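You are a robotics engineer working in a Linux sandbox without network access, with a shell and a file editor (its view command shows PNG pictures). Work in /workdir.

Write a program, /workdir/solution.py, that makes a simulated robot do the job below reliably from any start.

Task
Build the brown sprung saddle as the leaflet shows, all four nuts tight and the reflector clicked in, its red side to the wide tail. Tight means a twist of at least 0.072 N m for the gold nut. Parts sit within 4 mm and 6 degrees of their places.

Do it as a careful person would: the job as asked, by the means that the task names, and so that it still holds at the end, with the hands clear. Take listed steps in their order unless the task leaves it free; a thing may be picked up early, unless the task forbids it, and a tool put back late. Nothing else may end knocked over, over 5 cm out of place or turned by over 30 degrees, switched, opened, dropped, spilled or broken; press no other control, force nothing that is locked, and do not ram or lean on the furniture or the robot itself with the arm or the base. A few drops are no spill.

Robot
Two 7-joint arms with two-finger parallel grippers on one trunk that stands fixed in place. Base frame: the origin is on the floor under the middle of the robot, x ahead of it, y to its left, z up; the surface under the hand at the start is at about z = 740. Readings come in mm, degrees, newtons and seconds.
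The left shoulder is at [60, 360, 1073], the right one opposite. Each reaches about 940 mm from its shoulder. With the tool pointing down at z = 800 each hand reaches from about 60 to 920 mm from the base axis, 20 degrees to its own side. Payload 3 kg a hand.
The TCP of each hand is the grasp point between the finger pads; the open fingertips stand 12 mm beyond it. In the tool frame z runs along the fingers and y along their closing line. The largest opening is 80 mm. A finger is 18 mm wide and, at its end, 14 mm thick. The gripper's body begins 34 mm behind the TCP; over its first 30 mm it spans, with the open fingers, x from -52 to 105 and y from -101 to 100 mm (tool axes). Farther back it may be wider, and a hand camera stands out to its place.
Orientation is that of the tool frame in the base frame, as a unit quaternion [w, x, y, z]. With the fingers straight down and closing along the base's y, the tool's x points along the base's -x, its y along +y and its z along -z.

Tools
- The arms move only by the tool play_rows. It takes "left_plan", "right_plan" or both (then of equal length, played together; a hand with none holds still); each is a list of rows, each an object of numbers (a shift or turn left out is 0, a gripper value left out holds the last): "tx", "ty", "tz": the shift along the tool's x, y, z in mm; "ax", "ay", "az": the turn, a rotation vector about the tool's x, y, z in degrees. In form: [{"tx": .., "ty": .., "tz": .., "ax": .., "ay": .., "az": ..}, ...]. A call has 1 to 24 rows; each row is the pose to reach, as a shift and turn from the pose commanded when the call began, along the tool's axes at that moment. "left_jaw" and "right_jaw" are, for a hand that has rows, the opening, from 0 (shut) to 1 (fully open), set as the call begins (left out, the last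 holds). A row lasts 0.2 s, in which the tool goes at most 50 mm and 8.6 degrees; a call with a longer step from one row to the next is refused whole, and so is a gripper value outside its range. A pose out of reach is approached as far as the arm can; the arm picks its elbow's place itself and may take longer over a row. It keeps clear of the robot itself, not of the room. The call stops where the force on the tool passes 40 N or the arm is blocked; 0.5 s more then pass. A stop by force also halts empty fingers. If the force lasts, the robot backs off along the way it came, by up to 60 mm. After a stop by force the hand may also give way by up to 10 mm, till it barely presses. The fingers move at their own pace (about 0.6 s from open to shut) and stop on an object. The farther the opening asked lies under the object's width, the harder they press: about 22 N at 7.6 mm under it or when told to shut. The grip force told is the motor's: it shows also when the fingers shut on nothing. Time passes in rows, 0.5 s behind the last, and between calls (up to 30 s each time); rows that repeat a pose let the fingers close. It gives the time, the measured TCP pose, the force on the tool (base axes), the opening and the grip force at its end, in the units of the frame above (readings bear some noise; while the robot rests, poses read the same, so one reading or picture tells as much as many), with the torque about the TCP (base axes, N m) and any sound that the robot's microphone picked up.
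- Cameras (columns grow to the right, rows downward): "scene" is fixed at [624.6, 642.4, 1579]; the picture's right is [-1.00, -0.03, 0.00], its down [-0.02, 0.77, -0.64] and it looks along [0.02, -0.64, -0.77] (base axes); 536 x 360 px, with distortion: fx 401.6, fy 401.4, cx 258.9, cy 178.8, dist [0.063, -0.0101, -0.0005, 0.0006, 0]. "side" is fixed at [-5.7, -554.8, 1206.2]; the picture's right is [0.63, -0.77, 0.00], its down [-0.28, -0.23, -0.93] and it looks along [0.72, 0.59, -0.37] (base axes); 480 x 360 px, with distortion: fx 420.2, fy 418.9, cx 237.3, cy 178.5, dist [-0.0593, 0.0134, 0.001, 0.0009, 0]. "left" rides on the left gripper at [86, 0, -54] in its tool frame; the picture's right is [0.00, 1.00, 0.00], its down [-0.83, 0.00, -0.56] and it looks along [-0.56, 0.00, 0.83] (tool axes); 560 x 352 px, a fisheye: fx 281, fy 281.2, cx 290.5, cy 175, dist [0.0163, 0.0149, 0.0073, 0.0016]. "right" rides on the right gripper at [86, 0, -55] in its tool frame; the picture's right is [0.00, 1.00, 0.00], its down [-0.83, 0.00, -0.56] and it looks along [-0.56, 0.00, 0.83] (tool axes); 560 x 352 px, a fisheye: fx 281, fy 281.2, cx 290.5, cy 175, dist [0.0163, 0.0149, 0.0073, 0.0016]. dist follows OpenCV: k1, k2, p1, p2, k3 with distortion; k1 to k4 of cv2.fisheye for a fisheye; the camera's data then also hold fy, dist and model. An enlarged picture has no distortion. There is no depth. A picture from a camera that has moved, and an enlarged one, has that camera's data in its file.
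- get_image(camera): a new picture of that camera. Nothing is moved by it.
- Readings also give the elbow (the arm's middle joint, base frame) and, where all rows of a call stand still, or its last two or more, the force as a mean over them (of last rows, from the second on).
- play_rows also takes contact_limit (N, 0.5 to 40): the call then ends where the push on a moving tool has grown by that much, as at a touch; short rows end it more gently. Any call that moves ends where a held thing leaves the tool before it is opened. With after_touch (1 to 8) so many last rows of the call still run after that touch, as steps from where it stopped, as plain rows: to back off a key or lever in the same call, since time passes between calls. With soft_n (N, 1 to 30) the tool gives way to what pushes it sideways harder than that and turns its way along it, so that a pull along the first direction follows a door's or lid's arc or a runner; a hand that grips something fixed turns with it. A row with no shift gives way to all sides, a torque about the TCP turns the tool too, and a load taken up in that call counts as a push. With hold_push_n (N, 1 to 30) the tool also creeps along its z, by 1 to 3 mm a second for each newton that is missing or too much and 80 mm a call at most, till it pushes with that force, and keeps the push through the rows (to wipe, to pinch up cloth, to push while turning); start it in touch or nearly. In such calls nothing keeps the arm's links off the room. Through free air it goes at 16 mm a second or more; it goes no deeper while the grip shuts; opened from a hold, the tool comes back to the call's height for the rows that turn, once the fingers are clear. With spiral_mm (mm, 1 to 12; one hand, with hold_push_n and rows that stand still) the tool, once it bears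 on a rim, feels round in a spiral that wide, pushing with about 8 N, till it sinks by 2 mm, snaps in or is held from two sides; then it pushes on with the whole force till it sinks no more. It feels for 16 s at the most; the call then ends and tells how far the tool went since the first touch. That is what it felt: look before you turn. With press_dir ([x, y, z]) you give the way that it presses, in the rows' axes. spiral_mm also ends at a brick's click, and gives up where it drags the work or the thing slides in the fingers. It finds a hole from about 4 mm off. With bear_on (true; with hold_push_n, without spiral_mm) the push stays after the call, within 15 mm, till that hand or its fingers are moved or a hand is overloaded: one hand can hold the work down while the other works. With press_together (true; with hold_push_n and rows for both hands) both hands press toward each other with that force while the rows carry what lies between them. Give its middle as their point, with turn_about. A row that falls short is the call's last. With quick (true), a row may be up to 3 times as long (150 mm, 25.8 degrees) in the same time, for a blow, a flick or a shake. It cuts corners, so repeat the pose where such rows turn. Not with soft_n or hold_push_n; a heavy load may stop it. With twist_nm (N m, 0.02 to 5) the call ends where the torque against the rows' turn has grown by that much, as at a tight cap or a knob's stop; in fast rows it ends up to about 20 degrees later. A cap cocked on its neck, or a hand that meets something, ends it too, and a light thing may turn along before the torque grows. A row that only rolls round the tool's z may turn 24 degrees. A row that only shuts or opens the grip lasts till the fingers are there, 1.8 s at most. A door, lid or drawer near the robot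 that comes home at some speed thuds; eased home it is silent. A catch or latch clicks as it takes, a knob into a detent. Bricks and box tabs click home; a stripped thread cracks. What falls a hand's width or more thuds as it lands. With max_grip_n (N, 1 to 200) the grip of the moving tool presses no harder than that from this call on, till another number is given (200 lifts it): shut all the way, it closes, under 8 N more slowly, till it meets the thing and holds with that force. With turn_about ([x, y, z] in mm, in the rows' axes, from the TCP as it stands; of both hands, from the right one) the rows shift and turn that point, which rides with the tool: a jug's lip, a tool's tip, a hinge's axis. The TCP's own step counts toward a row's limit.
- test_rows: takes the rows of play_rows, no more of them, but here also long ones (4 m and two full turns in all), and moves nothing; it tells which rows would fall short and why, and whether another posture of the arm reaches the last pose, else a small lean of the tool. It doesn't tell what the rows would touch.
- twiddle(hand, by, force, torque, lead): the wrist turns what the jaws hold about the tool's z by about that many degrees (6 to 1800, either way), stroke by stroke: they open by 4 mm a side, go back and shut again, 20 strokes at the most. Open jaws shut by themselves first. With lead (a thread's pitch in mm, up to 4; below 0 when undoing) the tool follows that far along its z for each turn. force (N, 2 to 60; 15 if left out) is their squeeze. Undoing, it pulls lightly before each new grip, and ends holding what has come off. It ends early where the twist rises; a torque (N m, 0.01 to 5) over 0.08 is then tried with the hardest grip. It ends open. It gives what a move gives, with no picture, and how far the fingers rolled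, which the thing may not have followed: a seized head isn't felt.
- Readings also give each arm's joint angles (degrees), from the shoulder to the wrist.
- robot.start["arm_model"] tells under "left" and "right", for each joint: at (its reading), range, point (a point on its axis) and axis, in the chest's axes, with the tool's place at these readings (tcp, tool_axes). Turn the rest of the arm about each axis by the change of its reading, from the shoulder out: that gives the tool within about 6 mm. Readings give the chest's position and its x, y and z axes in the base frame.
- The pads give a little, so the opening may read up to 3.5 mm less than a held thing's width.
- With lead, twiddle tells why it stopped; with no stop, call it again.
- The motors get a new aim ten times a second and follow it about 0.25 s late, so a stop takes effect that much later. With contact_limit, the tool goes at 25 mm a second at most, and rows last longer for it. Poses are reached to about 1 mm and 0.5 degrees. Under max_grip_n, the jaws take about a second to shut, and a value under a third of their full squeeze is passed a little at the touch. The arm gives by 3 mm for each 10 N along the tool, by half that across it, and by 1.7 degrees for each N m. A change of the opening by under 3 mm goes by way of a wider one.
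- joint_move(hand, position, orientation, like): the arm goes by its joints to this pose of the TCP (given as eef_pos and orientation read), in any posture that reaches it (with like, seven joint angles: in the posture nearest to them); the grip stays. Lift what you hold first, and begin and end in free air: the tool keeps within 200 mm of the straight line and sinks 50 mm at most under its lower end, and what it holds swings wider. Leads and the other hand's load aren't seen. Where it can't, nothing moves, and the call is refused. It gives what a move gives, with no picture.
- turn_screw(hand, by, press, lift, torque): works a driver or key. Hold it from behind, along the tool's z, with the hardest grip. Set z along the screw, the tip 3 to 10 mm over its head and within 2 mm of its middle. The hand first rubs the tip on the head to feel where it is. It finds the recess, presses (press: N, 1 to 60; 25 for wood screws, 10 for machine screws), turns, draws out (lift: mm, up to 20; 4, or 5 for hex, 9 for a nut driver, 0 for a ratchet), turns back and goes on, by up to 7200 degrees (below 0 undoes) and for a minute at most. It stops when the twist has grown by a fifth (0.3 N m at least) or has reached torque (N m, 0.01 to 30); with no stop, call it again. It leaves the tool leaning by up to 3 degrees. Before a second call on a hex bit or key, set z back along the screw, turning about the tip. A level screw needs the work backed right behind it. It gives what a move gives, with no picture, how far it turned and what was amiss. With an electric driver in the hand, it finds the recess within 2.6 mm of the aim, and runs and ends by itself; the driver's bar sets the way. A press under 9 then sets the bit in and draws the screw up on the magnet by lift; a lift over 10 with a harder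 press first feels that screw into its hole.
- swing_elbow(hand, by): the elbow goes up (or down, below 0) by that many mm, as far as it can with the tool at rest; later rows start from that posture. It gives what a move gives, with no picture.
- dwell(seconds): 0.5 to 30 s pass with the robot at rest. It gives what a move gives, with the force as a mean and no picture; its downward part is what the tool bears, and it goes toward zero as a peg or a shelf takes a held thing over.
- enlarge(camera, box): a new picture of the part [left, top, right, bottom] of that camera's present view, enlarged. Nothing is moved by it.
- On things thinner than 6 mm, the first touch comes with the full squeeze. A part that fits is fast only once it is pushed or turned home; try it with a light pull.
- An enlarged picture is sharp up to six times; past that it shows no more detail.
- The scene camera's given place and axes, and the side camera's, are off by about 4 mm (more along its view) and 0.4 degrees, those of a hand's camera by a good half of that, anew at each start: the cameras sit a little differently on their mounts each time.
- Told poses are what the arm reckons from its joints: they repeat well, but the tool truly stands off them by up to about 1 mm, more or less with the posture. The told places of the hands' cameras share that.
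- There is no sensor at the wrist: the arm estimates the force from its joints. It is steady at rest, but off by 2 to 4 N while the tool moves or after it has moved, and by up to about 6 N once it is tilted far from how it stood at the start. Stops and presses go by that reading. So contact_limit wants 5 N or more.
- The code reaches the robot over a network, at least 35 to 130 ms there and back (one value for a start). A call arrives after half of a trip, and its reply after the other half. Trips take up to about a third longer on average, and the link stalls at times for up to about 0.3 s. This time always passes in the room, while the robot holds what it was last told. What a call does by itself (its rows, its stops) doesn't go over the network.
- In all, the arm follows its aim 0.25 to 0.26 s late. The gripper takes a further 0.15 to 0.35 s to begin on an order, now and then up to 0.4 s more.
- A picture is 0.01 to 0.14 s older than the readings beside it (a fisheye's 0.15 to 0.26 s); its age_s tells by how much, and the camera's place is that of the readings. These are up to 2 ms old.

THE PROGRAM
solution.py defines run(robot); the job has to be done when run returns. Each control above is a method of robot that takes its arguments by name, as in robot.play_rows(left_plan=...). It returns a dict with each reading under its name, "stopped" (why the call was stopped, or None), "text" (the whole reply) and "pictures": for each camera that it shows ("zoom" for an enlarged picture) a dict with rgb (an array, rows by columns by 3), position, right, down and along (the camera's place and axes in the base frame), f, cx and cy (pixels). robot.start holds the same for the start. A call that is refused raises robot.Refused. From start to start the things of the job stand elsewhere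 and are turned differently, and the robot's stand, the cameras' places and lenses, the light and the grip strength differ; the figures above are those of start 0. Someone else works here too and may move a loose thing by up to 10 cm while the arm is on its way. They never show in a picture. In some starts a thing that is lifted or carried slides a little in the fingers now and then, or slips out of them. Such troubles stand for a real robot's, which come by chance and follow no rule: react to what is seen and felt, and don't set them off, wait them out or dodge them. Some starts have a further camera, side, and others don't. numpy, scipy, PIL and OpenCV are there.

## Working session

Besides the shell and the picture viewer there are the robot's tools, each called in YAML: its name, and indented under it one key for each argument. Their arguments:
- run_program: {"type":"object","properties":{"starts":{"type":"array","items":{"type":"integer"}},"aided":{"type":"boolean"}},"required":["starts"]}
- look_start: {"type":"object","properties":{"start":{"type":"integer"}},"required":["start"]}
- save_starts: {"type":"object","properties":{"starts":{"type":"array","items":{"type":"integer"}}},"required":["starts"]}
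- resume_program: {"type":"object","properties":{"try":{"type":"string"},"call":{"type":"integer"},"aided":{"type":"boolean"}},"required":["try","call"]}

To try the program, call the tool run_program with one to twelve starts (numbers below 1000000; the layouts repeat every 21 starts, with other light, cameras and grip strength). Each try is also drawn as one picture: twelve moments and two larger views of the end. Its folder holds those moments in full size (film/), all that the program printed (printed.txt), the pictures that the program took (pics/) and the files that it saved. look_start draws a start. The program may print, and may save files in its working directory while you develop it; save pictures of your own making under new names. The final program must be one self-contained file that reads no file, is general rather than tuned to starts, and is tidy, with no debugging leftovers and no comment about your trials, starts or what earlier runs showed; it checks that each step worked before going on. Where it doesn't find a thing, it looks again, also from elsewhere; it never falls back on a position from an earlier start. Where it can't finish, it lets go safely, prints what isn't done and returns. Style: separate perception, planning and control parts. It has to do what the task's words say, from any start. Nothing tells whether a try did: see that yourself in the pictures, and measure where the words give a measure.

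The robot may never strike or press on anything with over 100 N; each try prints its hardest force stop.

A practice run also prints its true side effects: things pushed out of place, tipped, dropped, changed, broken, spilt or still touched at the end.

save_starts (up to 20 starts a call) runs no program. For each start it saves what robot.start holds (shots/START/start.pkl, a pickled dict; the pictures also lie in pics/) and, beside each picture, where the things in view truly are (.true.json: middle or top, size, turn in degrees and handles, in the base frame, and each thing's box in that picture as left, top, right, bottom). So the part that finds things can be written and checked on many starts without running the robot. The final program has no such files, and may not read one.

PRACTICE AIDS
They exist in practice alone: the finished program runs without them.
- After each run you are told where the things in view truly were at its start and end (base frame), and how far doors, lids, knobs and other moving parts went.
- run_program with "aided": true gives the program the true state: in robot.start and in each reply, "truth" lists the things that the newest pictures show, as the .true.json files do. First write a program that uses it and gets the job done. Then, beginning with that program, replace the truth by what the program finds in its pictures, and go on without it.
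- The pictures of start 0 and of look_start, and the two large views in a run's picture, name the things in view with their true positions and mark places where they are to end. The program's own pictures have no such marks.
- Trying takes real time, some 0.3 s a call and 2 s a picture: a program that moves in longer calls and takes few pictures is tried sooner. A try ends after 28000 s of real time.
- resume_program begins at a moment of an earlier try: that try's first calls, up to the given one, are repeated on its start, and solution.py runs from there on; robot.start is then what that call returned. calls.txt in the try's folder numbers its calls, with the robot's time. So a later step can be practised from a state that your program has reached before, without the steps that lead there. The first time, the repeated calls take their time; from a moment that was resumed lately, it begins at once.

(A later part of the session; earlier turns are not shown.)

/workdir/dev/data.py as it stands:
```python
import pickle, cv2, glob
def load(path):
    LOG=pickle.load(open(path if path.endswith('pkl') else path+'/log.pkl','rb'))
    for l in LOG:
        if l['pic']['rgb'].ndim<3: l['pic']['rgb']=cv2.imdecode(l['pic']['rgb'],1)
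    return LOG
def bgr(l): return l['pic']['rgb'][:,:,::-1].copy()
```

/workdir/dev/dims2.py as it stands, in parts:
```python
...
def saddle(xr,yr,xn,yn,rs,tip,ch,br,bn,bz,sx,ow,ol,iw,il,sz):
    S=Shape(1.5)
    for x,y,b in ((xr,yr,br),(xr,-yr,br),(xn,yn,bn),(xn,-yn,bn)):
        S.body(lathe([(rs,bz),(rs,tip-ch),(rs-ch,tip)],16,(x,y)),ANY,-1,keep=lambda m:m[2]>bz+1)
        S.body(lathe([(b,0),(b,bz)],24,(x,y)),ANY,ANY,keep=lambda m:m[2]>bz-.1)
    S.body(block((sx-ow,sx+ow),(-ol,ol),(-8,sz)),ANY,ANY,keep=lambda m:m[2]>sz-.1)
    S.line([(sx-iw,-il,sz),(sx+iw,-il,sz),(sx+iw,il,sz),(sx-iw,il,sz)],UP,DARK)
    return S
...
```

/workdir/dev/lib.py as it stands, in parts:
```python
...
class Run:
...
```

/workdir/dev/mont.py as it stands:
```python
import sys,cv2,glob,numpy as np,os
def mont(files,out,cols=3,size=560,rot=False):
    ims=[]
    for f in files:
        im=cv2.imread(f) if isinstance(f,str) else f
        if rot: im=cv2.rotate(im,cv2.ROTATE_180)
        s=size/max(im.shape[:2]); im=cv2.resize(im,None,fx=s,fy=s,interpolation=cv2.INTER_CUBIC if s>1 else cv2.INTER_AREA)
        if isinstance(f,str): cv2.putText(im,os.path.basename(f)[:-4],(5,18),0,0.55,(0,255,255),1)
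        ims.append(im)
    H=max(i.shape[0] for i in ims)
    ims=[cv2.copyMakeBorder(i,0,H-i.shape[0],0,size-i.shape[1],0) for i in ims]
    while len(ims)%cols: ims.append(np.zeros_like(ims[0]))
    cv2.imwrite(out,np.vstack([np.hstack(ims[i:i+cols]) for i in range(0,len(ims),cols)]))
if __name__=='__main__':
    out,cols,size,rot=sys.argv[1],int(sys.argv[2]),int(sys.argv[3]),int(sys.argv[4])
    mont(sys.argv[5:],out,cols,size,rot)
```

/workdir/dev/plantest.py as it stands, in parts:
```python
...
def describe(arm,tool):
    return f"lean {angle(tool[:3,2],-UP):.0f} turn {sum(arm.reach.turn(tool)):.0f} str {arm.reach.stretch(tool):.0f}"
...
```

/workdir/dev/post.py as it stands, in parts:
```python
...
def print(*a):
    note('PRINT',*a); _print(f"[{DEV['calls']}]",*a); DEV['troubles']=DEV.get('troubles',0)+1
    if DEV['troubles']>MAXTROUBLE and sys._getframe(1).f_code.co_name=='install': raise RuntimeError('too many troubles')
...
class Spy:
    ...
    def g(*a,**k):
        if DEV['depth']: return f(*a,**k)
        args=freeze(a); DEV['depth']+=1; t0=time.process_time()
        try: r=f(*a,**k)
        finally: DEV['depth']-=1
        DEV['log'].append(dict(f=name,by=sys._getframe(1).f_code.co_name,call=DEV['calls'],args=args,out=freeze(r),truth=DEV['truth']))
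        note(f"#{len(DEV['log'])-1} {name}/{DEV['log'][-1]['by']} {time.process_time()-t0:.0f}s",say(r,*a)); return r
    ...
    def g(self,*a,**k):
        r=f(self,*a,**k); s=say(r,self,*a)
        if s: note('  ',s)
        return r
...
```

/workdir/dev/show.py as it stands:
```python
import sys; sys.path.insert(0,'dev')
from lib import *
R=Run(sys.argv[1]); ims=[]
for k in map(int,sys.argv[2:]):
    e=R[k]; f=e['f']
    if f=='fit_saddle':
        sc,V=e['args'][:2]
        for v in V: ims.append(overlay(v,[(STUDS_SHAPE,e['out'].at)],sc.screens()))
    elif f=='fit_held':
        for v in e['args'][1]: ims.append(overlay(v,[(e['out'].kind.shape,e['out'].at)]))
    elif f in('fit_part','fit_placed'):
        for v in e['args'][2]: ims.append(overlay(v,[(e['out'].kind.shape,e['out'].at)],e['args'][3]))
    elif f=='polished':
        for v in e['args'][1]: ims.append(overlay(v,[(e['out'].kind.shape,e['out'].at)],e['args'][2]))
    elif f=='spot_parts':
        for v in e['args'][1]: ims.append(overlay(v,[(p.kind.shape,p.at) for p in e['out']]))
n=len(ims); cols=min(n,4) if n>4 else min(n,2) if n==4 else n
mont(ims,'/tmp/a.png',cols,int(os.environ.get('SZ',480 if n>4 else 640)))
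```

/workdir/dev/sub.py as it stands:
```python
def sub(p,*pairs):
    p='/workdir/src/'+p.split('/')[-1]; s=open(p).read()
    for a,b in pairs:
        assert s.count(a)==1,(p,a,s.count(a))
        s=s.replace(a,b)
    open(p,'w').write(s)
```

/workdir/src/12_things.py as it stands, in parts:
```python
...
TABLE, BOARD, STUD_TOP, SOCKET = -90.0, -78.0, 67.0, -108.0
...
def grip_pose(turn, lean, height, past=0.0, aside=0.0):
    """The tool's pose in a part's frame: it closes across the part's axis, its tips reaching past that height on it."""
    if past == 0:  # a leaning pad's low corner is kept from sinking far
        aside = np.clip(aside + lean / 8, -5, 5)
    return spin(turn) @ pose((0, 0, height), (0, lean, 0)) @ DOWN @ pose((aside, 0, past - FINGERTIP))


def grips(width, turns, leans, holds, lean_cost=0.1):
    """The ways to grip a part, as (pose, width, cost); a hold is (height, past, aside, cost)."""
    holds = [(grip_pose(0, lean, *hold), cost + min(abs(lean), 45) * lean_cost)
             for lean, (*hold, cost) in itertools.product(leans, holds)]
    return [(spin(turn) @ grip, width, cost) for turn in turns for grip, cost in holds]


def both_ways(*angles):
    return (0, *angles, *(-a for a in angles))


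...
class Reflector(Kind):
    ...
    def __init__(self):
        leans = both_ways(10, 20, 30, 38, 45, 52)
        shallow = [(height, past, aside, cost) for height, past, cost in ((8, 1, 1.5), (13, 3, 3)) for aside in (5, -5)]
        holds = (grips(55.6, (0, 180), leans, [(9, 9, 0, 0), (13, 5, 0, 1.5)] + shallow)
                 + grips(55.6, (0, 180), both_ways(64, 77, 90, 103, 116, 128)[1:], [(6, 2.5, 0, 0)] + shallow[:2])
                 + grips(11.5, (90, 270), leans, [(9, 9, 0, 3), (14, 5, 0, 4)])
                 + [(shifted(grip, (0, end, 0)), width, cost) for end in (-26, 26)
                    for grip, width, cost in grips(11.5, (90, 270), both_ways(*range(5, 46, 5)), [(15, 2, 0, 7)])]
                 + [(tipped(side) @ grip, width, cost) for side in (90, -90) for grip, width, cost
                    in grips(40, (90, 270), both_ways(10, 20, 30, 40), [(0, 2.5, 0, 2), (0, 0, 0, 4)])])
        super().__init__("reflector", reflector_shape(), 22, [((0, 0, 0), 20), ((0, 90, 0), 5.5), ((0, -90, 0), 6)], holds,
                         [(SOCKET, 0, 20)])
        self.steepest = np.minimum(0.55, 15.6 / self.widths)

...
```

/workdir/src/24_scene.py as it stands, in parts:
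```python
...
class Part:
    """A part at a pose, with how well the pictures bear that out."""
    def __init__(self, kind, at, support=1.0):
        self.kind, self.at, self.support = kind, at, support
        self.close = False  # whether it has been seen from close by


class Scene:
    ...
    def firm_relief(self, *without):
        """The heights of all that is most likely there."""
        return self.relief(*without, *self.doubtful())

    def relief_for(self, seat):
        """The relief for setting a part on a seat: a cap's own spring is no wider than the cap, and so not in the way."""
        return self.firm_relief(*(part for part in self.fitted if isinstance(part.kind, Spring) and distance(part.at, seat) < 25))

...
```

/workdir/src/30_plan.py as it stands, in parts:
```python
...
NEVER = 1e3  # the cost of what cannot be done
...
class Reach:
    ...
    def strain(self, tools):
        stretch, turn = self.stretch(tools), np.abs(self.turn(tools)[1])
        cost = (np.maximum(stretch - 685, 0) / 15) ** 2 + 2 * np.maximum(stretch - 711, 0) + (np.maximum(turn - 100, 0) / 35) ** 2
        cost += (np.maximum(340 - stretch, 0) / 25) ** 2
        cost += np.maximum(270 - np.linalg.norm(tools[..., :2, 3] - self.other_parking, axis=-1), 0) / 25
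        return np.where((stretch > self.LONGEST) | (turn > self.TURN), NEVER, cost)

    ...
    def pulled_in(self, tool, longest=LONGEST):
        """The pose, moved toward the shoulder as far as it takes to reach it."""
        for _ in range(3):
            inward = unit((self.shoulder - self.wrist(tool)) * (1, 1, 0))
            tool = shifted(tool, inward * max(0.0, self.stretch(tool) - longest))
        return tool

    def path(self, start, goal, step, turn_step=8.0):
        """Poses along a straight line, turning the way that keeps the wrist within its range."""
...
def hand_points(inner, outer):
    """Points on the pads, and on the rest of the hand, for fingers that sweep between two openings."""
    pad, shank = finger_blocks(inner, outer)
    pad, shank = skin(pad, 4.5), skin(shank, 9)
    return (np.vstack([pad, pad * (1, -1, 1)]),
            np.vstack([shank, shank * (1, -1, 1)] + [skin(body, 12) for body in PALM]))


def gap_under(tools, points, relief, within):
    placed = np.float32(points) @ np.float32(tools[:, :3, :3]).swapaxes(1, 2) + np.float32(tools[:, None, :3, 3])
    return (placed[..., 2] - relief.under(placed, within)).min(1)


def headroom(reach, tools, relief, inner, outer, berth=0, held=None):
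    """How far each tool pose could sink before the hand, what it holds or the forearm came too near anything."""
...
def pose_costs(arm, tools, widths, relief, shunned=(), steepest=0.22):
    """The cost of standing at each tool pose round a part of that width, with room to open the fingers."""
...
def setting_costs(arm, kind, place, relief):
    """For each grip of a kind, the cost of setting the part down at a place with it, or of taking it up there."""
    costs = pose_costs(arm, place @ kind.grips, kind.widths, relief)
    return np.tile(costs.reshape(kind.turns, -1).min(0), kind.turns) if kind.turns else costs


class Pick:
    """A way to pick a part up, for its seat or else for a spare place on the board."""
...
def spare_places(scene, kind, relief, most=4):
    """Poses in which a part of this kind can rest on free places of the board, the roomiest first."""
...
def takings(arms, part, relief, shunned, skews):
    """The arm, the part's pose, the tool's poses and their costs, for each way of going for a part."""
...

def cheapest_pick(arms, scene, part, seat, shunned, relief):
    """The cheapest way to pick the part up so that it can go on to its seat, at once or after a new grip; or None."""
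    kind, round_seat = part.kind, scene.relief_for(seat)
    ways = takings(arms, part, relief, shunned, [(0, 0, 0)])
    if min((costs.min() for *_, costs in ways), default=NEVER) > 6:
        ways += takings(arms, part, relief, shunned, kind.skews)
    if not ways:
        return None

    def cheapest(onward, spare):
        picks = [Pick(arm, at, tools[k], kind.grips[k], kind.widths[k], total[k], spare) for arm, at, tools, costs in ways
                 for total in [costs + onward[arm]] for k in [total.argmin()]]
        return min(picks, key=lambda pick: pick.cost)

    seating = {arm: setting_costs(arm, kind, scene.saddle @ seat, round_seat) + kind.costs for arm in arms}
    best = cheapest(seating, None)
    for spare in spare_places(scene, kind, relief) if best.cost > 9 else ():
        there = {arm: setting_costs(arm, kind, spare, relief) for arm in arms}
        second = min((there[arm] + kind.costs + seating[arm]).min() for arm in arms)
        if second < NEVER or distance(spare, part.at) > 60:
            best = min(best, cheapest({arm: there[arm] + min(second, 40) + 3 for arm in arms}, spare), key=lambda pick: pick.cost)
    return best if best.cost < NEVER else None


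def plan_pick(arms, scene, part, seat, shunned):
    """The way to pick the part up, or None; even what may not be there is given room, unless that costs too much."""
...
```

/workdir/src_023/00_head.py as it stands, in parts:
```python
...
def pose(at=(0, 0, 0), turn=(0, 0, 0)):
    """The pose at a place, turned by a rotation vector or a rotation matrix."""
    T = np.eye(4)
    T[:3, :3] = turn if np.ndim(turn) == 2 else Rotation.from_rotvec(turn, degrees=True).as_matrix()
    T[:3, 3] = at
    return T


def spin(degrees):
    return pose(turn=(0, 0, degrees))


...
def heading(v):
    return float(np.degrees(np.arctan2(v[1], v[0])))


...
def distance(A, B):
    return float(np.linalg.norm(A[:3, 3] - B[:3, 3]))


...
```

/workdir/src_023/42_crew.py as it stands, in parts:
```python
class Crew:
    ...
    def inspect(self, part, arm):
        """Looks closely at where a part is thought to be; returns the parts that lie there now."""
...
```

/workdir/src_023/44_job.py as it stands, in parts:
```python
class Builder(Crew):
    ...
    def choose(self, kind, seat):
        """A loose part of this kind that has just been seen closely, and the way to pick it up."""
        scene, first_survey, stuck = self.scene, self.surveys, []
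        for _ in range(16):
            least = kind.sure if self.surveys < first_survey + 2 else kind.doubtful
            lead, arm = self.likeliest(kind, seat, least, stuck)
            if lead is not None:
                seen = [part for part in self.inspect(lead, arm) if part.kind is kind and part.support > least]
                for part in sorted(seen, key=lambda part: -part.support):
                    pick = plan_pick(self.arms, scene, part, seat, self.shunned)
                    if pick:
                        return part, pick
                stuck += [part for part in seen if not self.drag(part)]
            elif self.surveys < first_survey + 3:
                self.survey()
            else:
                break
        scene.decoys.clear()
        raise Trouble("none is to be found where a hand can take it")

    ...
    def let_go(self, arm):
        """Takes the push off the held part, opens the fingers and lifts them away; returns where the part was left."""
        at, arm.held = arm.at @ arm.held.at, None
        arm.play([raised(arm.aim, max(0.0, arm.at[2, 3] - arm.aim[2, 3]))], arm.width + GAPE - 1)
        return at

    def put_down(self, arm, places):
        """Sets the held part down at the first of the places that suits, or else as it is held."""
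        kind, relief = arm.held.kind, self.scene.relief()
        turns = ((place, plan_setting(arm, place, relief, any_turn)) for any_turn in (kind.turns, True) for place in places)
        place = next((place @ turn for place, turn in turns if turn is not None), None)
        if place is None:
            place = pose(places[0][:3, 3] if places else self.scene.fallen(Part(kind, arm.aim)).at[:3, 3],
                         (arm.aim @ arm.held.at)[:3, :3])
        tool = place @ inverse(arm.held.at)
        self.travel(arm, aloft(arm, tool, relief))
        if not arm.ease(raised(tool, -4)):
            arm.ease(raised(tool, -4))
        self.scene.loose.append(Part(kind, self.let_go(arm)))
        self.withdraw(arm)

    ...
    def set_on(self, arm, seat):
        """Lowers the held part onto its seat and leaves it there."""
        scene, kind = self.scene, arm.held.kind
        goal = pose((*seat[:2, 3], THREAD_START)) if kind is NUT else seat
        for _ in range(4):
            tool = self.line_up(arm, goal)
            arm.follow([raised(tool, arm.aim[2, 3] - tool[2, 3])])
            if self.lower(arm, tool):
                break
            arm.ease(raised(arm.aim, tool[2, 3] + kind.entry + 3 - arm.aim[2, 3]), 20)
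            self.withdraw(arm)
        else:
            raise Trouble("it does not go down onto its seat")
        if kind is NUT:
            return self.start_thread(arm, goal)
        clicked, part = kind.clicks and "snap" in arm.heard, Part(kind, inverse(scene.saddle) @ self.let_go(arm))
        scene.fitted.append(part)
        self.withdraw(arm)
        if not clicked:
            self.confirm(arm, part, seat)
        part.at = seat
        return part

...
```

```bash
cd /workdir && grep -E "plan_pick/choose|plan_drag|PRINT|polished" runs/025_start21/dev.txt | cut -c1-210 | head -70
```

```text
[996 1880s] #53 polished/inspect 1s reflector [ 785.  -162.3  757.9] tilt 92 sup 0.53 err [-1.  -1.3  0.9] truetilt 90 dyaw -124 moved [0. 0. 0.]
[996 1880s] #54 plan_pick/choose 7s [ 785.  -162.3  757.9] cost 53.5 right lean 7 turn 89 str 680 griplean 90 skew 22 spare True
[1010 1950s] #66 polished/inspect 1s reflector [ 782.4 -292.   758. ] tilt 92 sup 0.39 err [-0.6  0.   1. ] truetilt 90 dyaw -176 moved [ 0. -0. -0.]
[1062 2209s] #113 polished/inspect 1s reflector [ 783.  -292.1  757.4] tilt 92 sup 0.50 err [ 0.  -0.1  0.4] truetilt 90 dyaw -176 moved [-0.3  0.1  0.5]
[1080 2268s] #120 polished/inspect 1s reflector [ 783.1 -292.3  757.4] tilt 92 sup 0.54 err [ 0.1 -0.3  0.4] truetilt 90 dyaw -165 moved [0. 0. 0.]
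[1080 2268s] #121 plan_pick/choose 2s [ 783.1 -292.3  757.4] cost 45.7 right lean 2 turn -32 str 649 griplean 90 skew 0 spare True
[1095 2300s] #127 polished/inspect 1s reflector [ 593.4 -299.1  757.4] tilt 91 sup 0.54 err [-0.6  0.9  0.4] truetilt 90 dyaw -179 moved [0. 0. 0.]
[1095 2300s] #128 plan_pick/choose 3s [ 593.4 -299.1  757.4] cost 45.3 right lean 1 turn 0 str 460 griplean 90 skew 0 spare True
[1106 2324s] PRINT reflector: no grip suits its seat
[1110 2334s] #134 polished/inspect 2s reflector [ 789.6 -297.2  757.7] tilt 92 sup 0.45 err [-0.4 -0.2  0.7] truetilt 90 dyaw 177 moved [-0.  0.  0.]
[1136 2414s] #142 polished/inspect 1s reflector [ 790.1 -297.5  758.2] tilt 91 sup 0.58 err [ 0.1 -0.5  1.2] truetilt 90 dyaw 176 moved [0. 0. 0.]
[1136 2414s] #143 plan_pick/choose 3s [ 790.1 -297.5  758.2] cost 45.2 right lean 1 turn -0 str 653 griplean 90 skew 0 spare True
[1151 2446s] #148 polished/inspect 1s reflector [ 592.6 -299.   757.9] tilt 92 sup 0.45 err [-0.4 -0.   0.9] truetilt 90 dyaw -173 moved [0. 0. 0.]
[1173 2513s] #154 polished/inspect 1s reflector [ 592.2 -298.8  757.8] tilt 92 sup 0.45 err [-0.8  0.2  0.8] truetilt 90 dyaw -172 moved [-0. -0. -0.]
[1195 2583s] #163 polished/inspect 1s reflector [ 592.4 -298.9  757.6] tilt 91 sup 0.52 err [-0.6  0.1  0.6] truetilt 90 dyaw 176 moved [-0. -0. -0.]
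[1195 2583s] #164 plan_pick/choose 4s [ 592.4 -298.9  757.6] cost 45.3 right lean 1 turn 0 str 460 griplean 90 skew 0 spare True
[1210 2614s] #169 polished/inspect 1s reflector [ 788.7 -297.5  757.4] tilt 93 sup 0.39 err [-0.3 -0.5  0.4] truetilt 90 dyaw -175 moved [-0.1 -0.   0. ]
[1232 2682s] #174 polished/inspect 1s reflector [ 789.2 -297.8  758. ] tilt 91 sup 0.57 err [ 0.2 -0.8  1. ] truetilt 90 dyaw 176 moved [-0.  0.  0.]
[1232 2682s] #175 plan_pick/choose 4s [ 789.2 -297.8  758. ] cost 45.2 right lean 1 turn 0 str 652 griplean 90 skew 0 spare True
[1243 2707s] PRINT reflector: no grip suits its seat
[1247 2714s] #180 polished/inspect 1s reflector [ 593.3 -299.2  758. ] tilt 92 sup 0.51 err [0.3 0.8 1. ] truetilt 90 dyaw -174 moved [-0.  0.  0.]
[1247 2714s] #181 plan_pick/choose 2s [ 593.3 -299.2  758. ] cost 45.4 right lean 2 turn -0 str 460 griplean 90 skew 0 spare True
[1262 2742s] #186 polished/inspect 1s reflector [ 789.9 -297.   757.6] tilt 92 sup 0.55 err [-0.1 -1.   0.6] truetilt 90 dyaw -177 moved [0. 0. 0.]
[1262 2742s] #187 plan_pick/choose 3s [ 789.9 -297.   757.6] cost 45.3 right lean 2 turn 0 str 653 griplean 90 skew 0 spare True
[1277 2773s] #192 polished/inspect 1s reflector [ 592.3 -299.4  758.4] tilt 93 sup 0.45 err [0.3 0.6 1.4] truetilt 90 dyaw -174 moved [-0.  0. -0.]
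[1315 2881s] #202 polished/inspect 1s reflector [ 592.5 -299.2  757.7] tilt 91 sup 0.52 err [0.5 0.8 0.7] truetilt 90 dyaw -172 moved [-0. -0.  0.]
[1315 2881s] #203 plan_pick/choose 2s [ 592.5 -299.2  757.7] cost 45.3 right lean 1 turn 0 str 459 griplean 90 skew 0 spare True
[1325 2901s] PRINT reflector: no grip suits its seat
[1329 2908s] #208 polished/inspect 1s reflector [ 788.8 -297.5  757.9] tilt 91 sup 0.54 err [-0.2 -0.5  0.9] truetilt 90 dyaw 173 moved [0. 0. 0.]
[1329 2908s] #209 plan_pick/choose 2s [ 788.8 -297.5  757.9] cost 45.2 right lean 1 turn -0 str 652 griplean 90 skew 0 spare True
[1344 2936s] #214 polished/inspect 1s reflector [ 593.5 -299.2  757.7] tilt 92 sup 0.44 err [-0.5  0.8  0.7] truetilt 90 dyaw -179 moved [0. 0. 0.]
[1368 3005s] #219 polished/inspect 1s reflector [ 592.9 -299.5  756.9] tilt 92 sup 0.41 err [-1.1  0.5 -0.1] truetilt 90 dyaw 170 moved [ 0.  0. -0.]
[1390 3068s] #225 polished/inspect 1s reflector [ 592.6 -299.7  756.7] tilt 91 sup 0.48 err [-1.4  0.3 -0.3] truetilt 90 dyaw 168 moved [0. 0. 0.]
[1390 3068s] #226 plan_pick/choose 2s [ 592.6 -299.7  756.7] cost 45.2 right lean 1 turn -0 str 461 griplean 90 skew 0 spare True
[1404 3094s] #231 polished/inspect 1s reflector [ 789.1 -298.   756.1] tilt 91 sup 0.58 err [-1.9 -0.  -0.9] truetilt 90 dyaw 163 moved [-0.  0. -0.]
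[1404 3094s] #232 plan_pick/choose 2s [ 789.1 -298.   756.1] cost 45.2 right lean 1 turn -0 str 653 griplean 90 skew 0 spare True
[1415 3116s] PRINT reflector: no grip suits its seat
[1419 3123s] #237 polished/inspect 2s reflector [ 593.1 -300.   756.9] tilt 94 sup 0.38 err [-0.9  0.  -0.1] truetilt 90 dyaw 179 moved [0. 0. 0.]
[1437 3176s] #242 polished/inspect 1s reflector [ 592.8 -300.1  756.9] tilt 94 sup 0.37 err [-1.2 -0.1 -0.1] truetilt 90 dyaw -176 moved [-0.  0.  0.]
[1463 3248s] #251 polished/inspect 1s reflector [ 593.  -300.1  756.7] tilt 96 sup 0.32 err [-1.  -0.1 -0.3] truetilt 90 dyaw -175 moved [-0.1  0.   0. ]
[1463 3248s] #252 plan_pick/choose 3s [ 593.  -300.1  756.7] cost 47.3 right lean 2 turn -0 str 457 griplean 90 skew 8 spare True
[1477 3276s] #257 polished/inspect 1s reflector [ 789.5 -297.3  756.1] tilt 91 sup 0.53 err [-1.5 -0.3 -0.9] truetilt 90 dyaw 171 moved [0. 0. 0.]
[1477 3276s] #258 plan_pick/choose 2s [ 789.5 -297.3  756.1] cost 45.3 right lean 2 turn 0 str 653 griplean 90 skew 0 spare True
[1492 3303s] #263 polished/inspect 1s reflector [ 592.5 -299.5  757.1] tilt 94 sup 0.37 err [-1.5  0.5  0.1] truetilt 90 dyaw -177 moved [-0.  0.  0.]
```

```bash
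cd /workdir && cat > /tmp/t2.py <<'EOF'
import sys,time; sys.path.insert(0,'dev')
from lib import *
R=Run('025_start21')
from plantest import describe
for k in (121,128):
    e=R[k]; arms,sc,part,seat,sh=e['args']; kind=part.kind
    part=min(sc.loose,key=lambda p:distance(p.at,part.at))
    print(part.at.round(2), sc.saddle[:3,3])
    rel=sc.firm_relief(part)
    w=takings(arms,part,rel,[],[(0,0,0)]); 
    lean=np.array([np.degrees(np.arctan2(g[0,2],-g[2,2])) for g in kind.grips]).round()
    for a,_,tools,c in w:
        print(a.name,sorted({(int(lean[i]),int(kind.widths[i]),round(float(c[i]))) for i in np.flatnonzero(c<NEVER)}))
    seating={arm: setting_costs(arm, kind, sc.saddle @ seat, sc.relief_for(seat)) + kind.costs for arm in arms}
    for a,c in seating.items(): print('seat',a.name,sorted({(int(lean[i]),int(kind.widths[i])) for i in np.flatnonzero(c<NEVER)}))
    sp=spare_places(sc,kind,rel); print(len(sp),{tuple(s[:2,3]) for s in sp})
    for rest in range(3):
        ok=set()
        for s in sp:
            if abs(s[2,0]-kind.rests[rest][2,0])<.1:
                for a in arms:
                    c=setting_costs(a,kind,s,rel); ok|={(int(lean[i]),int(kind.widths[i])) for i in np.flatnonzero(c<NEVER)}
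        print('rest',rest,sorted(ok))
EOF
python3 /tmp/t2.py
```

```text
[[   0.01    0.85    0.53  783.14]
 [   0.03   -0.53    0.85 -292.26]
 [   1.      0.01   -0.03  757.41]
 [   0.      0.      0.      1.  ]] [691.11  -3.76 829.53]
right [(-103, 55, 6), (-103, 55, 7), (-90, 40, 3), (-90, 40, 4), (-90, 40, 5), (-90, 40, 6), (-90, 40, 7), (-90, 40, 8), (-90, 40, 9), (-90, 40, 10), (-90, 55, 6), (-90, 55, 7), (-77, 55, 7)]
seat left [(-30, 55), (-20, 55), (-10, 55), (0, 55), (10, 55), (20, 55), (30, 55), (38, 55), (45, 55), (52, 55)]
seat right [(-30, 55), (-20, 55), (-10, 55), (0, 55), (10, 55), (20, 55), (30, 55), (38, 55), (45, 55), (52, 55)]
144 {(np.float64(591.0), np.float64(296.0)), (np.float64(593.0), np.float64(-299.0)), (np.float64(789.0), np.float64(-297.0)), (np.float64(591.0), np.float64(154.0))}
rest 0 [(-52, 55), (-45, 55), (-38, 55), (-30, 55), (-20, 55), (-10, 55), (0, 11), (0, 55), (10, 55), (20, 55), (30, 55), (38, 55), (45, 55), (52, 55)]
rest 1 [(38, 55), (45, 55), (52, 55), (64, 55), (77, 55), (90, 40), (90, 55), (103, 55), (116, 55), (128, 55)]
rest 2 [(-128, 55), (-116, 55), (-103, 55), (-90, 40), (-90, 55), (-77, 55), (-64, 55), (-52, 55), (-45, 55), (-38, 55)]
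[[  -0.      1.     -0.    593.38]
 [   0.02    0.      1.   -299.06]
 [   1.      0.     -0.02  757.4 ]
 [   0.      0.      0.      1.  ]] [691.11  -3.76 829.53]
left [(-90, 40, 14), (-90, 40, 17), (-90, 40, 19), (-64, 55, 10)]
right [(-128, 55, 7), (-116, 55, 7), (-116, 55, 8), (-103, 55, 5), (-103, 55, 6), (-103, 55, 7), (-103, 55, 8), (-90, 40, 2), (-90, 40, 4), (-90, 40, 5), (-90, 40, 6), (-90, 40, 7), (-90, 40, 8), (-90, 40, 9), (-90, 40, 11), (-90, 55, 5), (-90, 55, 7), (-90, 55, 8), (-77, 55, 5), (-77, 55, 7), (-64, 55, 7), (-52, 55, 7), (-45, 55, 7)]
seat left [(-30, 55), (-20, 55), (-10, 55), (0, 55), (10, 55), (20, 55), (30, 55), (38, 55), (45, 55), (52, 55)]
seat right [(-30, 55), (-20, 55), (-10, 55), (0, 55), (10, 55), (20, 55), (30, 55), (38, 55), (45, 55), (52, 55)]
144 {(np.float64(591.0), np.float64(296.0)), (np.float64(593.0), np.float64(-299.0)), (np.float64(789.0), np.float64(-297.0)), (np.float64(591.0), np.float64(154.0))}
rest 0 [(-52, 55), (-45, 55), (-38, 55), (-30, 55), (-20, 55), (-10, 55), (0, 11), (0, 55), (10, 55), (20, 55), (30, 55), (38, 55), (45, 55), (52, 55)]
rest 1 [(38, 55), (45, 55), (52, 55), (64, 55), (77, 55), (90, 40), (90, 55), (103, 55), (116, 55), (128, 55)]
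rest 2 [(-128, 55), (-116, 55), (-103, 55), (-90, 40), (-90, 55), (-77, 55), (-64, 55), (-52, 55), (-45, 55), (-38, 55)]
```

```bash
cd /workdir && cat > /tmp/t2.py <<'EOF'
import sys,time; sys.path.insert(0,'dev')
from lib import *
R=Run('025_start21')
from plantest import describe
for k in (128,):
    e=R[k]; arms,sc,part,seat,sh=e['args']; kind=part.kind
    part=min(sc.loose,key=lambda p:distance(p.at,part.at))
    rel=sc.firm_relief(part)
    w=takings(arms,part,rel,[],[(0,0,0)]); 
    lean=np.array([np.degrees(np.arctan2(g[0,2],-g[2,2])) for g in kind.grips]).round()
    a,_,tools,c=w[-1]
    idx=[i for i in np.flatnonzero(c<NEVER) if abs(lean[i])<60]
    seating={arm: setting_costs(arm, kind, sc.saddle @ seat, sc.relief_for(seat)) + kind.costs for arm in arms}
    for i in idx:
        print(i,lean[i],kind.grips[i][:3,3],kind.grips[i][:3,0],round(c[i],1))
        for s in spare_places(sc,kind,rel):
            if s[2,2]>.9:
                t=(s@kind.grips[i])[None]; pc=pose_costs(a,t,kind.widths[i],rel)[0]
                if s[1,3]<0: print('    ',s[:2,3],round(heading(s[:3,0])),round(pc,1),'strain',a.reach.strain(t).round(1),'room',headroom(a.reach,t,rel,57.6,67.6,-2).round(1),describe(a,t[0]))
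        break
    print([(p.kind.name,p.at[:3,3],p.support) for p in sc.loose])
EOF
python3 /tmp/t2.py
```

```text
146 -45.0 [11.31 -0.   12.24] [ 0.71 -0.   -0.71] 6.8
     [ 789. -297.] 0 1001.5 strain [1000.] room [-4.7] lean 45 turn 180 str 831
     [ 789. -297.] 30 1001.7 strain [1000.] room [-22.7] lean 45 turn 210 str 816
     [ 789. -297.] 60 1002.0 strain [1000.] room [-16.8] lean 45 turn 240 str 763
     [ 789. -297.] 90 1000.8 strain [1000.] room [-16.7] lean 45 turn -90 str 687
     [ 789. -297.] 120 1000.8 strain [0.3] room [-16.7] lean 45 turn -60 str 612
     [ 789. -297.] 150 1000.3 strain [0.] room [-17.8] lean 45 turn -30 str 563
     [ 789. -297.] 180 1000.0 strain [0.] room [-16.8] lean 45 turn 0 str 552
     [ 789. -297.] -150 1000.2 strain [0.] room [-16.8] lean 45 turn 30 str 556
     [ 789. -297.] -120 1000.5 strain [0.] room [-4.7] lean 45 turn 60 str 592
     [ 789. -297.] -90 1000.7 strain [0.] room [-4.7] lean 45 turn 90 str 661
     [ 789. -297.] -60 1001.0 strain [1000.] room [-4.7] lean 45 turn 120 str 740
     [ 789. -297.] -30 1001.2 strain [1000.] room [-4.7] lean 45 turn 150 str 802
     [ 593. -299.] 0 1002.2 strain [0.7] room [-16.8] lean 45 turn 180 str 636
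     [ 593. -299.] 30 1001.7 strain [1000.] room [-28.7] lean 45 turn 210 str 625
     [ 593. -299.] 60 1002.0 strain [1000.] room [-22.7] lean 45 turn 240 str 577
     [ 593. -299.] 90 1000.8 strain [1000.] room [-16.7] lean 45 turn -90 str 506
     [ 593. -299.] 120 1001.1 strain [0.6] room [-16.7] lean 45 turn -60 str 432
     [ 593. -299.] 150 1000.3 strain [0.] room [-4.7] lean 45 turn -30 str 383
     [ 593. -299.] 180 1000.0 strain [0.] room [-4.7] lean 45 turn -0 str 377
     [ 593. -299.] -150 1000.2 strain [0.] room [-4.7] lean 45 turn 30 str 376
     [ 593. -299.] -120 1000.5 strain [0.] room [-4.7] lean 45 turn 60 str 406
     [ 593. -299.] -90 1000.7 strain [0.] room [-4.7] lean 45 turn 90 str 473
     [ 593. -299.] -60 1001.0 strain [0.] room [-4.7] lean 45 turn 120 str 548
     [ 593. -299.] -30 1001.3 strain [0.1] room [-16.8] lean 45 turn 150 str 608
[('nut', array([957.14, 457.76, 746.59]), 0.2946150962897386), ('nut', array([845.85, 453.68, 742.28]), 0.27405453712543376), ('nut', array([904.93, 442.41, 737.98]), 0.26263097306283045), ('reflector', array([810.52, 193.24, 768.96]), np.float64(0.2947434131337269)), ('reflector', array([771.68, -86.96, 757.4 ]), 0.3459390362039022), ('reflector', array([ 593.38, -299.06,  757.4 ]), 0.537707865016531)]
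```

```bash
cd /workdir && cat > /tmp/e2.py <<'EOF'
import sys; sys.path.insert(0,'dev')
from sub import sub
s=open('src/30_plan.py').read()
a=s.index("    def cheapest(onward, spare):"); b=s.index("    return best if best.cost < NEVER else None\n\n\ndef plan_pick")
new='''    def cheapest(onward, spare):
        picks = [Pick(arm, at, tools[k], kind.grips[k], kind.widths[k], total[k], spare) for arm, at, tools, costs in ways
                 for total in [costs + onward[arms.index(arm)]] for k in [total.argmin()]]
        return min(picks, key=lambda pick: pick.cost)

    seating = np.array([setting_costs(arm, kind, scene.saddle @ seat, round_seat) + kind.costs for arm in arms])
    best = cheapest(seating, None)
    spares = spare_places(scene, kind, relief) if best.cost > 9 else []
    if spares:
        there = np.array([[setting_costs(arm, kind, spare, relief) for arm in arms] for spare in spares])
        for spare, setting, rest in zip(spares, there, costs_to_go(there, kind.costs, seating)):
            if rest < NEVER or distance(spare, part.at) > 60:
                best = min(best, cheapest(setting + min(rest, 60), spare), key=lambda pick: pick.cost)
'''
s=s[:a]+new+s[b:]
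s=s.replace('''def cheapest_pick(arms''','''def costs_to_go(there, gripping, seating):
    """The cost of getting a part from each spare place to its seat, if need be by way of a second one.

    The costs of standing at the places are given for each place, arm and grip; those of seating for each arm and grip.
    """
    onward = seating
    for _ in range(2):
        rest = (there + gripping + onward).min((1, 2)) + 3
        onward = np.minimum(seating, (there + rest[:, None, None]).min(0))
    return rest


def cheapest_pick(arms''')
s=s.replace("at once or after a new grip; or None","at once or after new grips; or None")
open('src/30_plan.py','w').write(s)
sub('12_things.py',
('''        shallow = [(height, past, aside, cost) for height, past, cost in ((8, 1, 1.5), (13, 3, 3)) for aside in (5, -5)]
        holds = (grips(55.6, (0, 180), leans, [(9, 9, 0, 0), (13, 5, 0, 1.5)] + shallow)
''','''        shallow = [(*hold, aside, cost) for *hold, cost in ((8, 1, 1.5), (13, 3, 3), (12, 1, 3)) for aside in (5, -5)]
        holds = (grips(55.6, (0, 180), leans, [(9, 9, 0, 0), (13, 5, 0, 1.5)] + shallow)
                 + grips(55.6, (0, 180), both_ways(40.5, 42.5)[1:], shallow)
'''))
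sub('24_scene.py',
('''        self.close = False  # whether it has been seen from close by
''','''        self.close = False  # whether it has been seen from close by
        self.laid = False  # whether a hand has just laid it there
'''))
sub('44_job.py',
('''        for _ in range(3):
            part, pick = self.choose(kind, seat)''','''        for _ in range(4):
            part, pick = self.choose(kind, seat)'''),
('''                seen = [part for part in self.inspect(lead, arm) if part.kind is kind and part.support > least]
''','''                least = kind.doubtful if lead.laid else least
                seen = [part for part in self.inspect(lead, arm) if part.kind is kind and part.support > least]
'''),
('''        self.scene.loose.append(Part(kind, self.let_go(arm)))
''','''        part = Part(kind, self.let_go(arm))
        part.laid = True
        self.scene.loose.append(part)
'''))
EOF
python3 /tmp/e2.py && cat > /tmp/t3.py <<'EOF'
import sys,time; sys.path.insert(0,'dev')
from lib import *
R=Run('025_start21')
from plantest import describe
for k in (54,121,128,143):
    e=R[k]; arms,sc,part,seat,sh=e['args']; kind=part.kind
    part=min(sc.loose,key=lambda p:distance(p.at,part.at)); print('#',k)
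    for i in range(4):
        t0=time.time(); r=plan_pick(arms,sc,part,seat,[])
        if r is None: print('NONE'); break
        g=r.grip
        print(f"  {r.arm.name} cost {r.cost:.1f} w {r.width:.0f} griplean {np.degrees(np.arctan2(g[0,2],-g[2,2])):.0f} {g[:3,3]} [{describe(r.arm,r.tool)}] spare",None if r.spare is None else (r.spare[:3,3],r.spare[:3,2]),f'{time.time()-t0:.1f}s')
        if r.spare is None: break
        part.at=r.spare
EOF
python3 /tmp/t3.py
```

```text
# 54
  right cost 25.5 w 40 griplean -90 [9.36 1.65 0.  ] [lean 7 turn 89 str 680] spare (array([ 593. , -299. ,  757.4]), array([0., 1., 0.])) 8.5s
  right cost 11.8 w 56 griplean -42 [11.12 -0.   12.73] [lean 47 turn 90 str 515] spare (array([ 593. , -299. ,  771.4]), array([0., 0., 1.])) 2.8s
  right cost 0.6 w 56 griplean 0 [ 0.  0. 12.] [lean 0 turn -60 str 456] spare None 0.2s
# 121
  right cost 16.6 w 40 griplean -90 [9.5 0.  0. ] [lean 2 turn -32 str 649] spare (array([ 593. , -299. ,  757.4]), array([0., 1., 0.])) 2.7s
  right cost 11.0 w 56 griplean -42 [11.12 -0.   12.73] [lean 47 turn 90 str 515] spare (array([ 593. , -299. ,  771.4]), array([0., 0., 1.])) 2.6s
  right cost 1.5 w 56 griplean 0 [ 0.  0. 12.] [lean 0 turn -0 str 456] spare None 0.2s
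# 128
  right cost 16.3 w 40 griplean -90 [9.5 0.  0. ] [lean 1 turn 0 str 460] spare (array([ 593. , -299. ,  757.4]), array([0., 1., 0.])) 2.6s
  right cost 11.0 w 56 griplean -42 [11.12 -0.   12.73] [lean 47 turn 90 str 515] spare (array([ 593. , -299. ,  771.4]), array([0., 0., 1.])) 2.6s
  right cost 1.5 w 56 griplean 0 [ 0.  0. 12.] [lean 0 turn -0 str 456] spare None 0.3s
# 143
  right cost 16.2 w 40 griplean -90 [9.5 0.  0. ] [lean 1 turn -0 str 653] spare (array([ 593. , -299. ,  757.4]), array([0., 1., 0.])) 2.7s
  right cost 11.0 w 56 griplean -42 [11.12 -0.   12.73] [lean 47 turn 90 str 515] spare (array([ 593. , -299. ,  771.4]), array([0., 0., 1.])) 2.4s
  right cost 1.5 w 56 griplean 0 [ 0.  0. 12.] [lean 0 turn -0 str 456] spare None 0.2s
```

```bash
cd /workdir && cat > /tmp/t4.py <<'EOF'
import sys,time; sys.path.insert(0,'dev')
from lib import *
R=Run('025_start21')
e=R[128]; arms,sc,part,seat,sh=e['args']; kind=part.kind
part=min(sc.loose,key=lambda p:distance(p.at,part.at)); rel=sc.firm_relief(part); a=arms[1]
lev=sc.board[2,3]+BOARD
def rooms(t):
    pads,rest=hand_points(58,68)
    return f"{(gap_under(t[None],pads,rel,0)-1)[0]:5.1f}/{(gap_under(t[None],rest,rel,3)-3)[0]:5.1f}"
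ly=pose((593,-299,lev))@spin(-90)@kind.rests[2]; print(ly[:3,2],part.at[:3,3],ly[:3,3])
st=pose((593,-299,lev))@spin(-90)@kind.rests[0]
for lean in (30,34,38,40.5,42.5,45,48):
  for hold in ((8,1,5),(8,1,-5),(12,1,5),(12,1,-5),(14,0.1,-5),(14,0.1,5)):
    for turn,s in ((0,-1),(180,1),(0,1),(180,-1)):
        g=spin(turn)@grip_pose(0,s*lean,*hold)
        if (ly@g)[2,2]<-.4 and (ly@g)[2,0]>0: print(lean,hold,turn,s,'ideal',rooms(ly@g),'fit',rooms(part.at@g),'stand',[rooms(pose((593,-299,lev))@spin(t)@kind.rests[0]@g) for t in (-90,90,180)])
EOF
python3 /tmp/t4.py; python3 dev/show.py 025_start21 127 >/dev/null 2>&1; grep -n "camera stands\|PALM" -r dev/dims*.py | head
```

```text
[-0.  1.  0.] [ 593.38 -299.06  757.4 ] [ 593.  -299.   757.4]
30 (8, 1, 5) 180 -1 ideal   1.0/-11.2 fit   0.8/-13.1 stand [' 19.1/ 27.3', ' 19.1/ 15.3', ' 19.1/ 27.3']
30 (8, 1, -5) 180 -1 ideal  -7.7/-19.9 fit  -8.0/-21.9 stand [' 24.1/ 32.3', ' 24.1/ 20.3', ' 24.1/ 32.3']
30 (12, 1, 5) 180 -1 ideal   1.0/-11.2 fit   0.7/-13.2 stand [' 23.1/ 31.3', ' 23.1/ 19.3', ' 23.1/ 31.3']
30 (12, 1, -5) 180 -1 ideal  -7.7/-19.9 fit  -8.1/-22.0 stand [' 28.1/ 36.3', ' 28.1/ 24.3', ' 28.1/ 36.3']
30 (14, 0.1, -5) 180 -1 ideal  -7.2/-19.4 fit  -7.7/-21.6 stand [' 30.9/ 39.0', ' 30.9/ 27.0', ' 30.9/ 39.0']
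30 (14, 0.1, 5) 180 -1 ideal   1.5/-10.8 fit   1.1/-12.9 stand [' 25.9/ 34.0', ' 25.9/ 22.0', ' 25.9/ 34.0']
34 (8, 1, 5) 180 -1 ideal   1.1/ -6.3 fit   0.9/ -8.3 stand [' 18.3/ 18.6', ' 18.3/  6.6', ' 18.3/ 18.6']
34 (8, 1, -5) 180 -1 ideal  -7.2/-14.6 fit  -7.6/-16.7 stand [' 23.9/ 24.2', ' 23.9/ 12.2', ' 23.9/ 24.2']
34 (12, 1, 5) 180 -1 ideal   1.1/ -6.3 fit   0.8/ -8.4 stand [' 22.3/ 22.6', ' 22.3/ 10.6', ' 22.3/ 22.6']
34 (12, 1, -5) 180 -1 ideal  -7.2/-14.6 fit  -7.7/-16.8 stand [' 27.9/ 28.2', ' 27.9/ 16.2', ' 27.9/ 28.2']
34 (14, 0.1, -5) 180 -1 ideal  -6.7/-14.1 fit  -7.2/-16.4 stand [' 30.7/ 30.9', ' 30.7/ 18.9', ' 30.6/ 30.9']
34 (14, 0.1, 5) 180 -1 ideal   1.6/ -5.8 fit   1.2/ -7.9 stand [' 25.1/ 25.3', ' 25.1/ 13.3', ' 25.1/ 25.3']
38 (8, 1, 5) 180 -1 ideal   1.2/ -1.4 fit   1.0/ -3.4 stand [' 17.6/ 10.0', ' 17.6/ -2.0', ' 17.6/ 10.0']
38 (8, 1, -5) 180 -1 ideal  -6.7/ -9.3 fit  -7.1/-11.4 stand [' 23.7/ 16.1', ' 23.7/  4.1', ' 23.7/ 16.1']
38 (12, 1, 5) 180 -1 ideal   1.2/ -1.4 fit   0.9/ -3.5 stand [' 21.6/ 14.0', ' 21.6/  2.0', ' 21.6/ 14.0']
38 (12, 1, -5) 180 -1 ideal  -6.7/ -9.3 fit  -7.2/-11.5 stand [' 27.7/ 20.1', ' 27.7/  8.1', ' 27.7/ 20.1']
38 (14, 0.1, -5) 180 -1 ideal  -6.1/ -8.8 fit  -6.7/-11.0 stand [' 30.4/ 22.8', ' 30.4/ 10.8', ' 30.4/ 22.8']
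38 (14, 0.1, 5) 180 -1 ideal   1.8/ -0.9 fit   1.3/ -3.0 stand [' 24.3/ 16.7', ' 24.3/  4.7', ' 24.3/ 16.7']
40.5 (8, 1, 5) 180 -1 ideal   1.3/  1.7 fit   1.0/ -0.3 stand [' 17.1/  4.7', ' 17.1/ -7.3', ' 17.1/  4.7']
40.5 (8, 1, -5) 180 -1 ideal  -6.3/ -5.9 fit  -6.7/ -8.1 stand [' 23.6/ 11.2', ' 23.6/ -0.8', ' 23.6/ 11.2']
40.5 (12, 1, 5) 180 -1 ideal   1.3/  1.7 fit   0.9/ -0.4 stand [' 21.1/  8.7', ' 21.1/ -3.3', ' 21.1/  8.7']
40.5 (12, 1, -5) 180 -1 ideal  -6.3/ -5.9 fit  -6.8/ -8.2 stand [' 27.6/ 15.2', ' 27.6/  3.2', ' 27.6/ 15.2']
40.5 (14, 0.1, -5) 180 -1 ideal  -5.7/ -5.4 fit  -6.3/ -7.6 stand [' 30.3/ 17.9', ' 30.3/  5.8', ' 30.3/ 17.9']
40.5 (14, 0.1, 5) 180 -1 ideal   1.9/  2.2 fit   1.4/  0.1 stand [' 23.8/ 11.4', ' 23.8/ -0.7', ' 23.8/ 11.4']
42.5 (8, 1, 5) 180 -1 ideal   1.3/  4.1 fit   1.1/  2.2 stand [' 16.8/  0.5', ' 16.8/-11.5', ' 16.8/  0.5']
42.5 (8, 1, -5) 180 -1 ideal  -6.0/ -3.2 fit  -6.4/ -5.4 stand [' 23.5/  7.2', ' 23.5/ -4.8', ' 23.5/  7.2']
42.5 (12, 1, 5) 180 -1 ideal   1.3/  4.1 fit   1.0/  2.1 stand [' 20.8/  4.5', ' 20.8/ -7.5', ' 20.8/  4.5']
42.5 (12, 1, -5) 180 -1 ideal  -6.0/ -3.2 fit  -6.5/ -5.5 stand [' 27.5/ 11.2', ' 27.5/ -0.8', ' 27.5/ 11.2']
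42.5 (14, 0.1, -5) 180 -1 ideal  -5.4/ -2.6 fit  -6.0/ -4.9 stand [' 30.2/ 13.9', ' 30.2/  1.9', ' 30.2/ 13.9']
42.5 (14, 0.1, 5) 180 -1 ideal   2.0/  4.7 fit   1.5/  2.6 stand [' 23.4/  7.1', ' 23.4/ -4.9', ' 23.4/  7.1']
45 (8, 1, 5) 180 -1 ideal   1.4/  7.2 fit   1.2/  5.3 stand [' 16.4/ -4.7', ' 16.4/-16.7', ' 16.4/ -4.7']
45 (8, 1, -5) 180 -1 ideal  -5.6/  0.2 fit  -6.1/ -2.0 stand [' 23.4/  2.4', ' 23.4/ -9.7', ' 23.4/  2.4']
45 (12, 1, 5) 180 -1 ideal   1.4/  7.2 fit   1.1/  5.2 stand [' 20.4/ -0.7', ' 20.4/-12.7', ' 20.4/ -0.7']
45 (12, 1, -5) 180 -1 ideal  -5.6/  0.2 fit  -6.2/ -2.1 stand [' 27.4/  6.4', ' 27.4/ -5.7', ' 27.4/  6.4']
45 (14, 0.1, -5) 180 -1 ideal  -5.0/ -0.3 fit  -5.6/ -1.5 stand [' 30.1/  9.0', ' 30.1/ -3.0', ' 30.1/  9.0']
45 (14, 0.1, 5) 180 -1 ideal   2.1/  7.9 fit   1.6/  5.7 stand [' 23.0/  1.9', ' 23.0/-10.1', ' 23.0/  1.9']
48 (8, 1, 5) 180 -1 ideal   1.6/ 10.9 fit   1.3/  9.0 stand [' 15.9/-10.8', ' 15.9/-22.9', ' 15.9/-10.8']
48 (8, 1, -5) 180 -1 ideal  -5.1/  4.2 fit  -5.6/  2.1 stand [' 23.3/ -3.4', ' 23.3/-15.4', ' 23.3/ -3.4']
48 (12, 1, 5) 180 -1 ideal   1.6/ 10.9 fit   1.2/  8.9 stand [' 19.9/ -6.8', ' 19.9/-18.9', ' 19.9/ -6.8']
48 (12, 1, -5) 180 -1 ideal  -5.1/  4.2 fit  -5.7/  2.0 stand [' 27.3/  0.6', ' 27.3/-11.4', ' 27.3/  0.6']
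48 (14, 0.1, -5) 180 -1 ideal  -4.5/  1.0 fit  -5.1/  0.1 stand [' 29.9/  3.2', ' 29.9/ -8.8', ' 29.9/  3.2']
48 (14, 0.1, 5) 180 -1 ideal   2.2/ 11.6 fit   1.8/  9.5 stand [' 22.5/ -4.2', ' 22.5/-16.3', ' 22.5/ -4.2']
```

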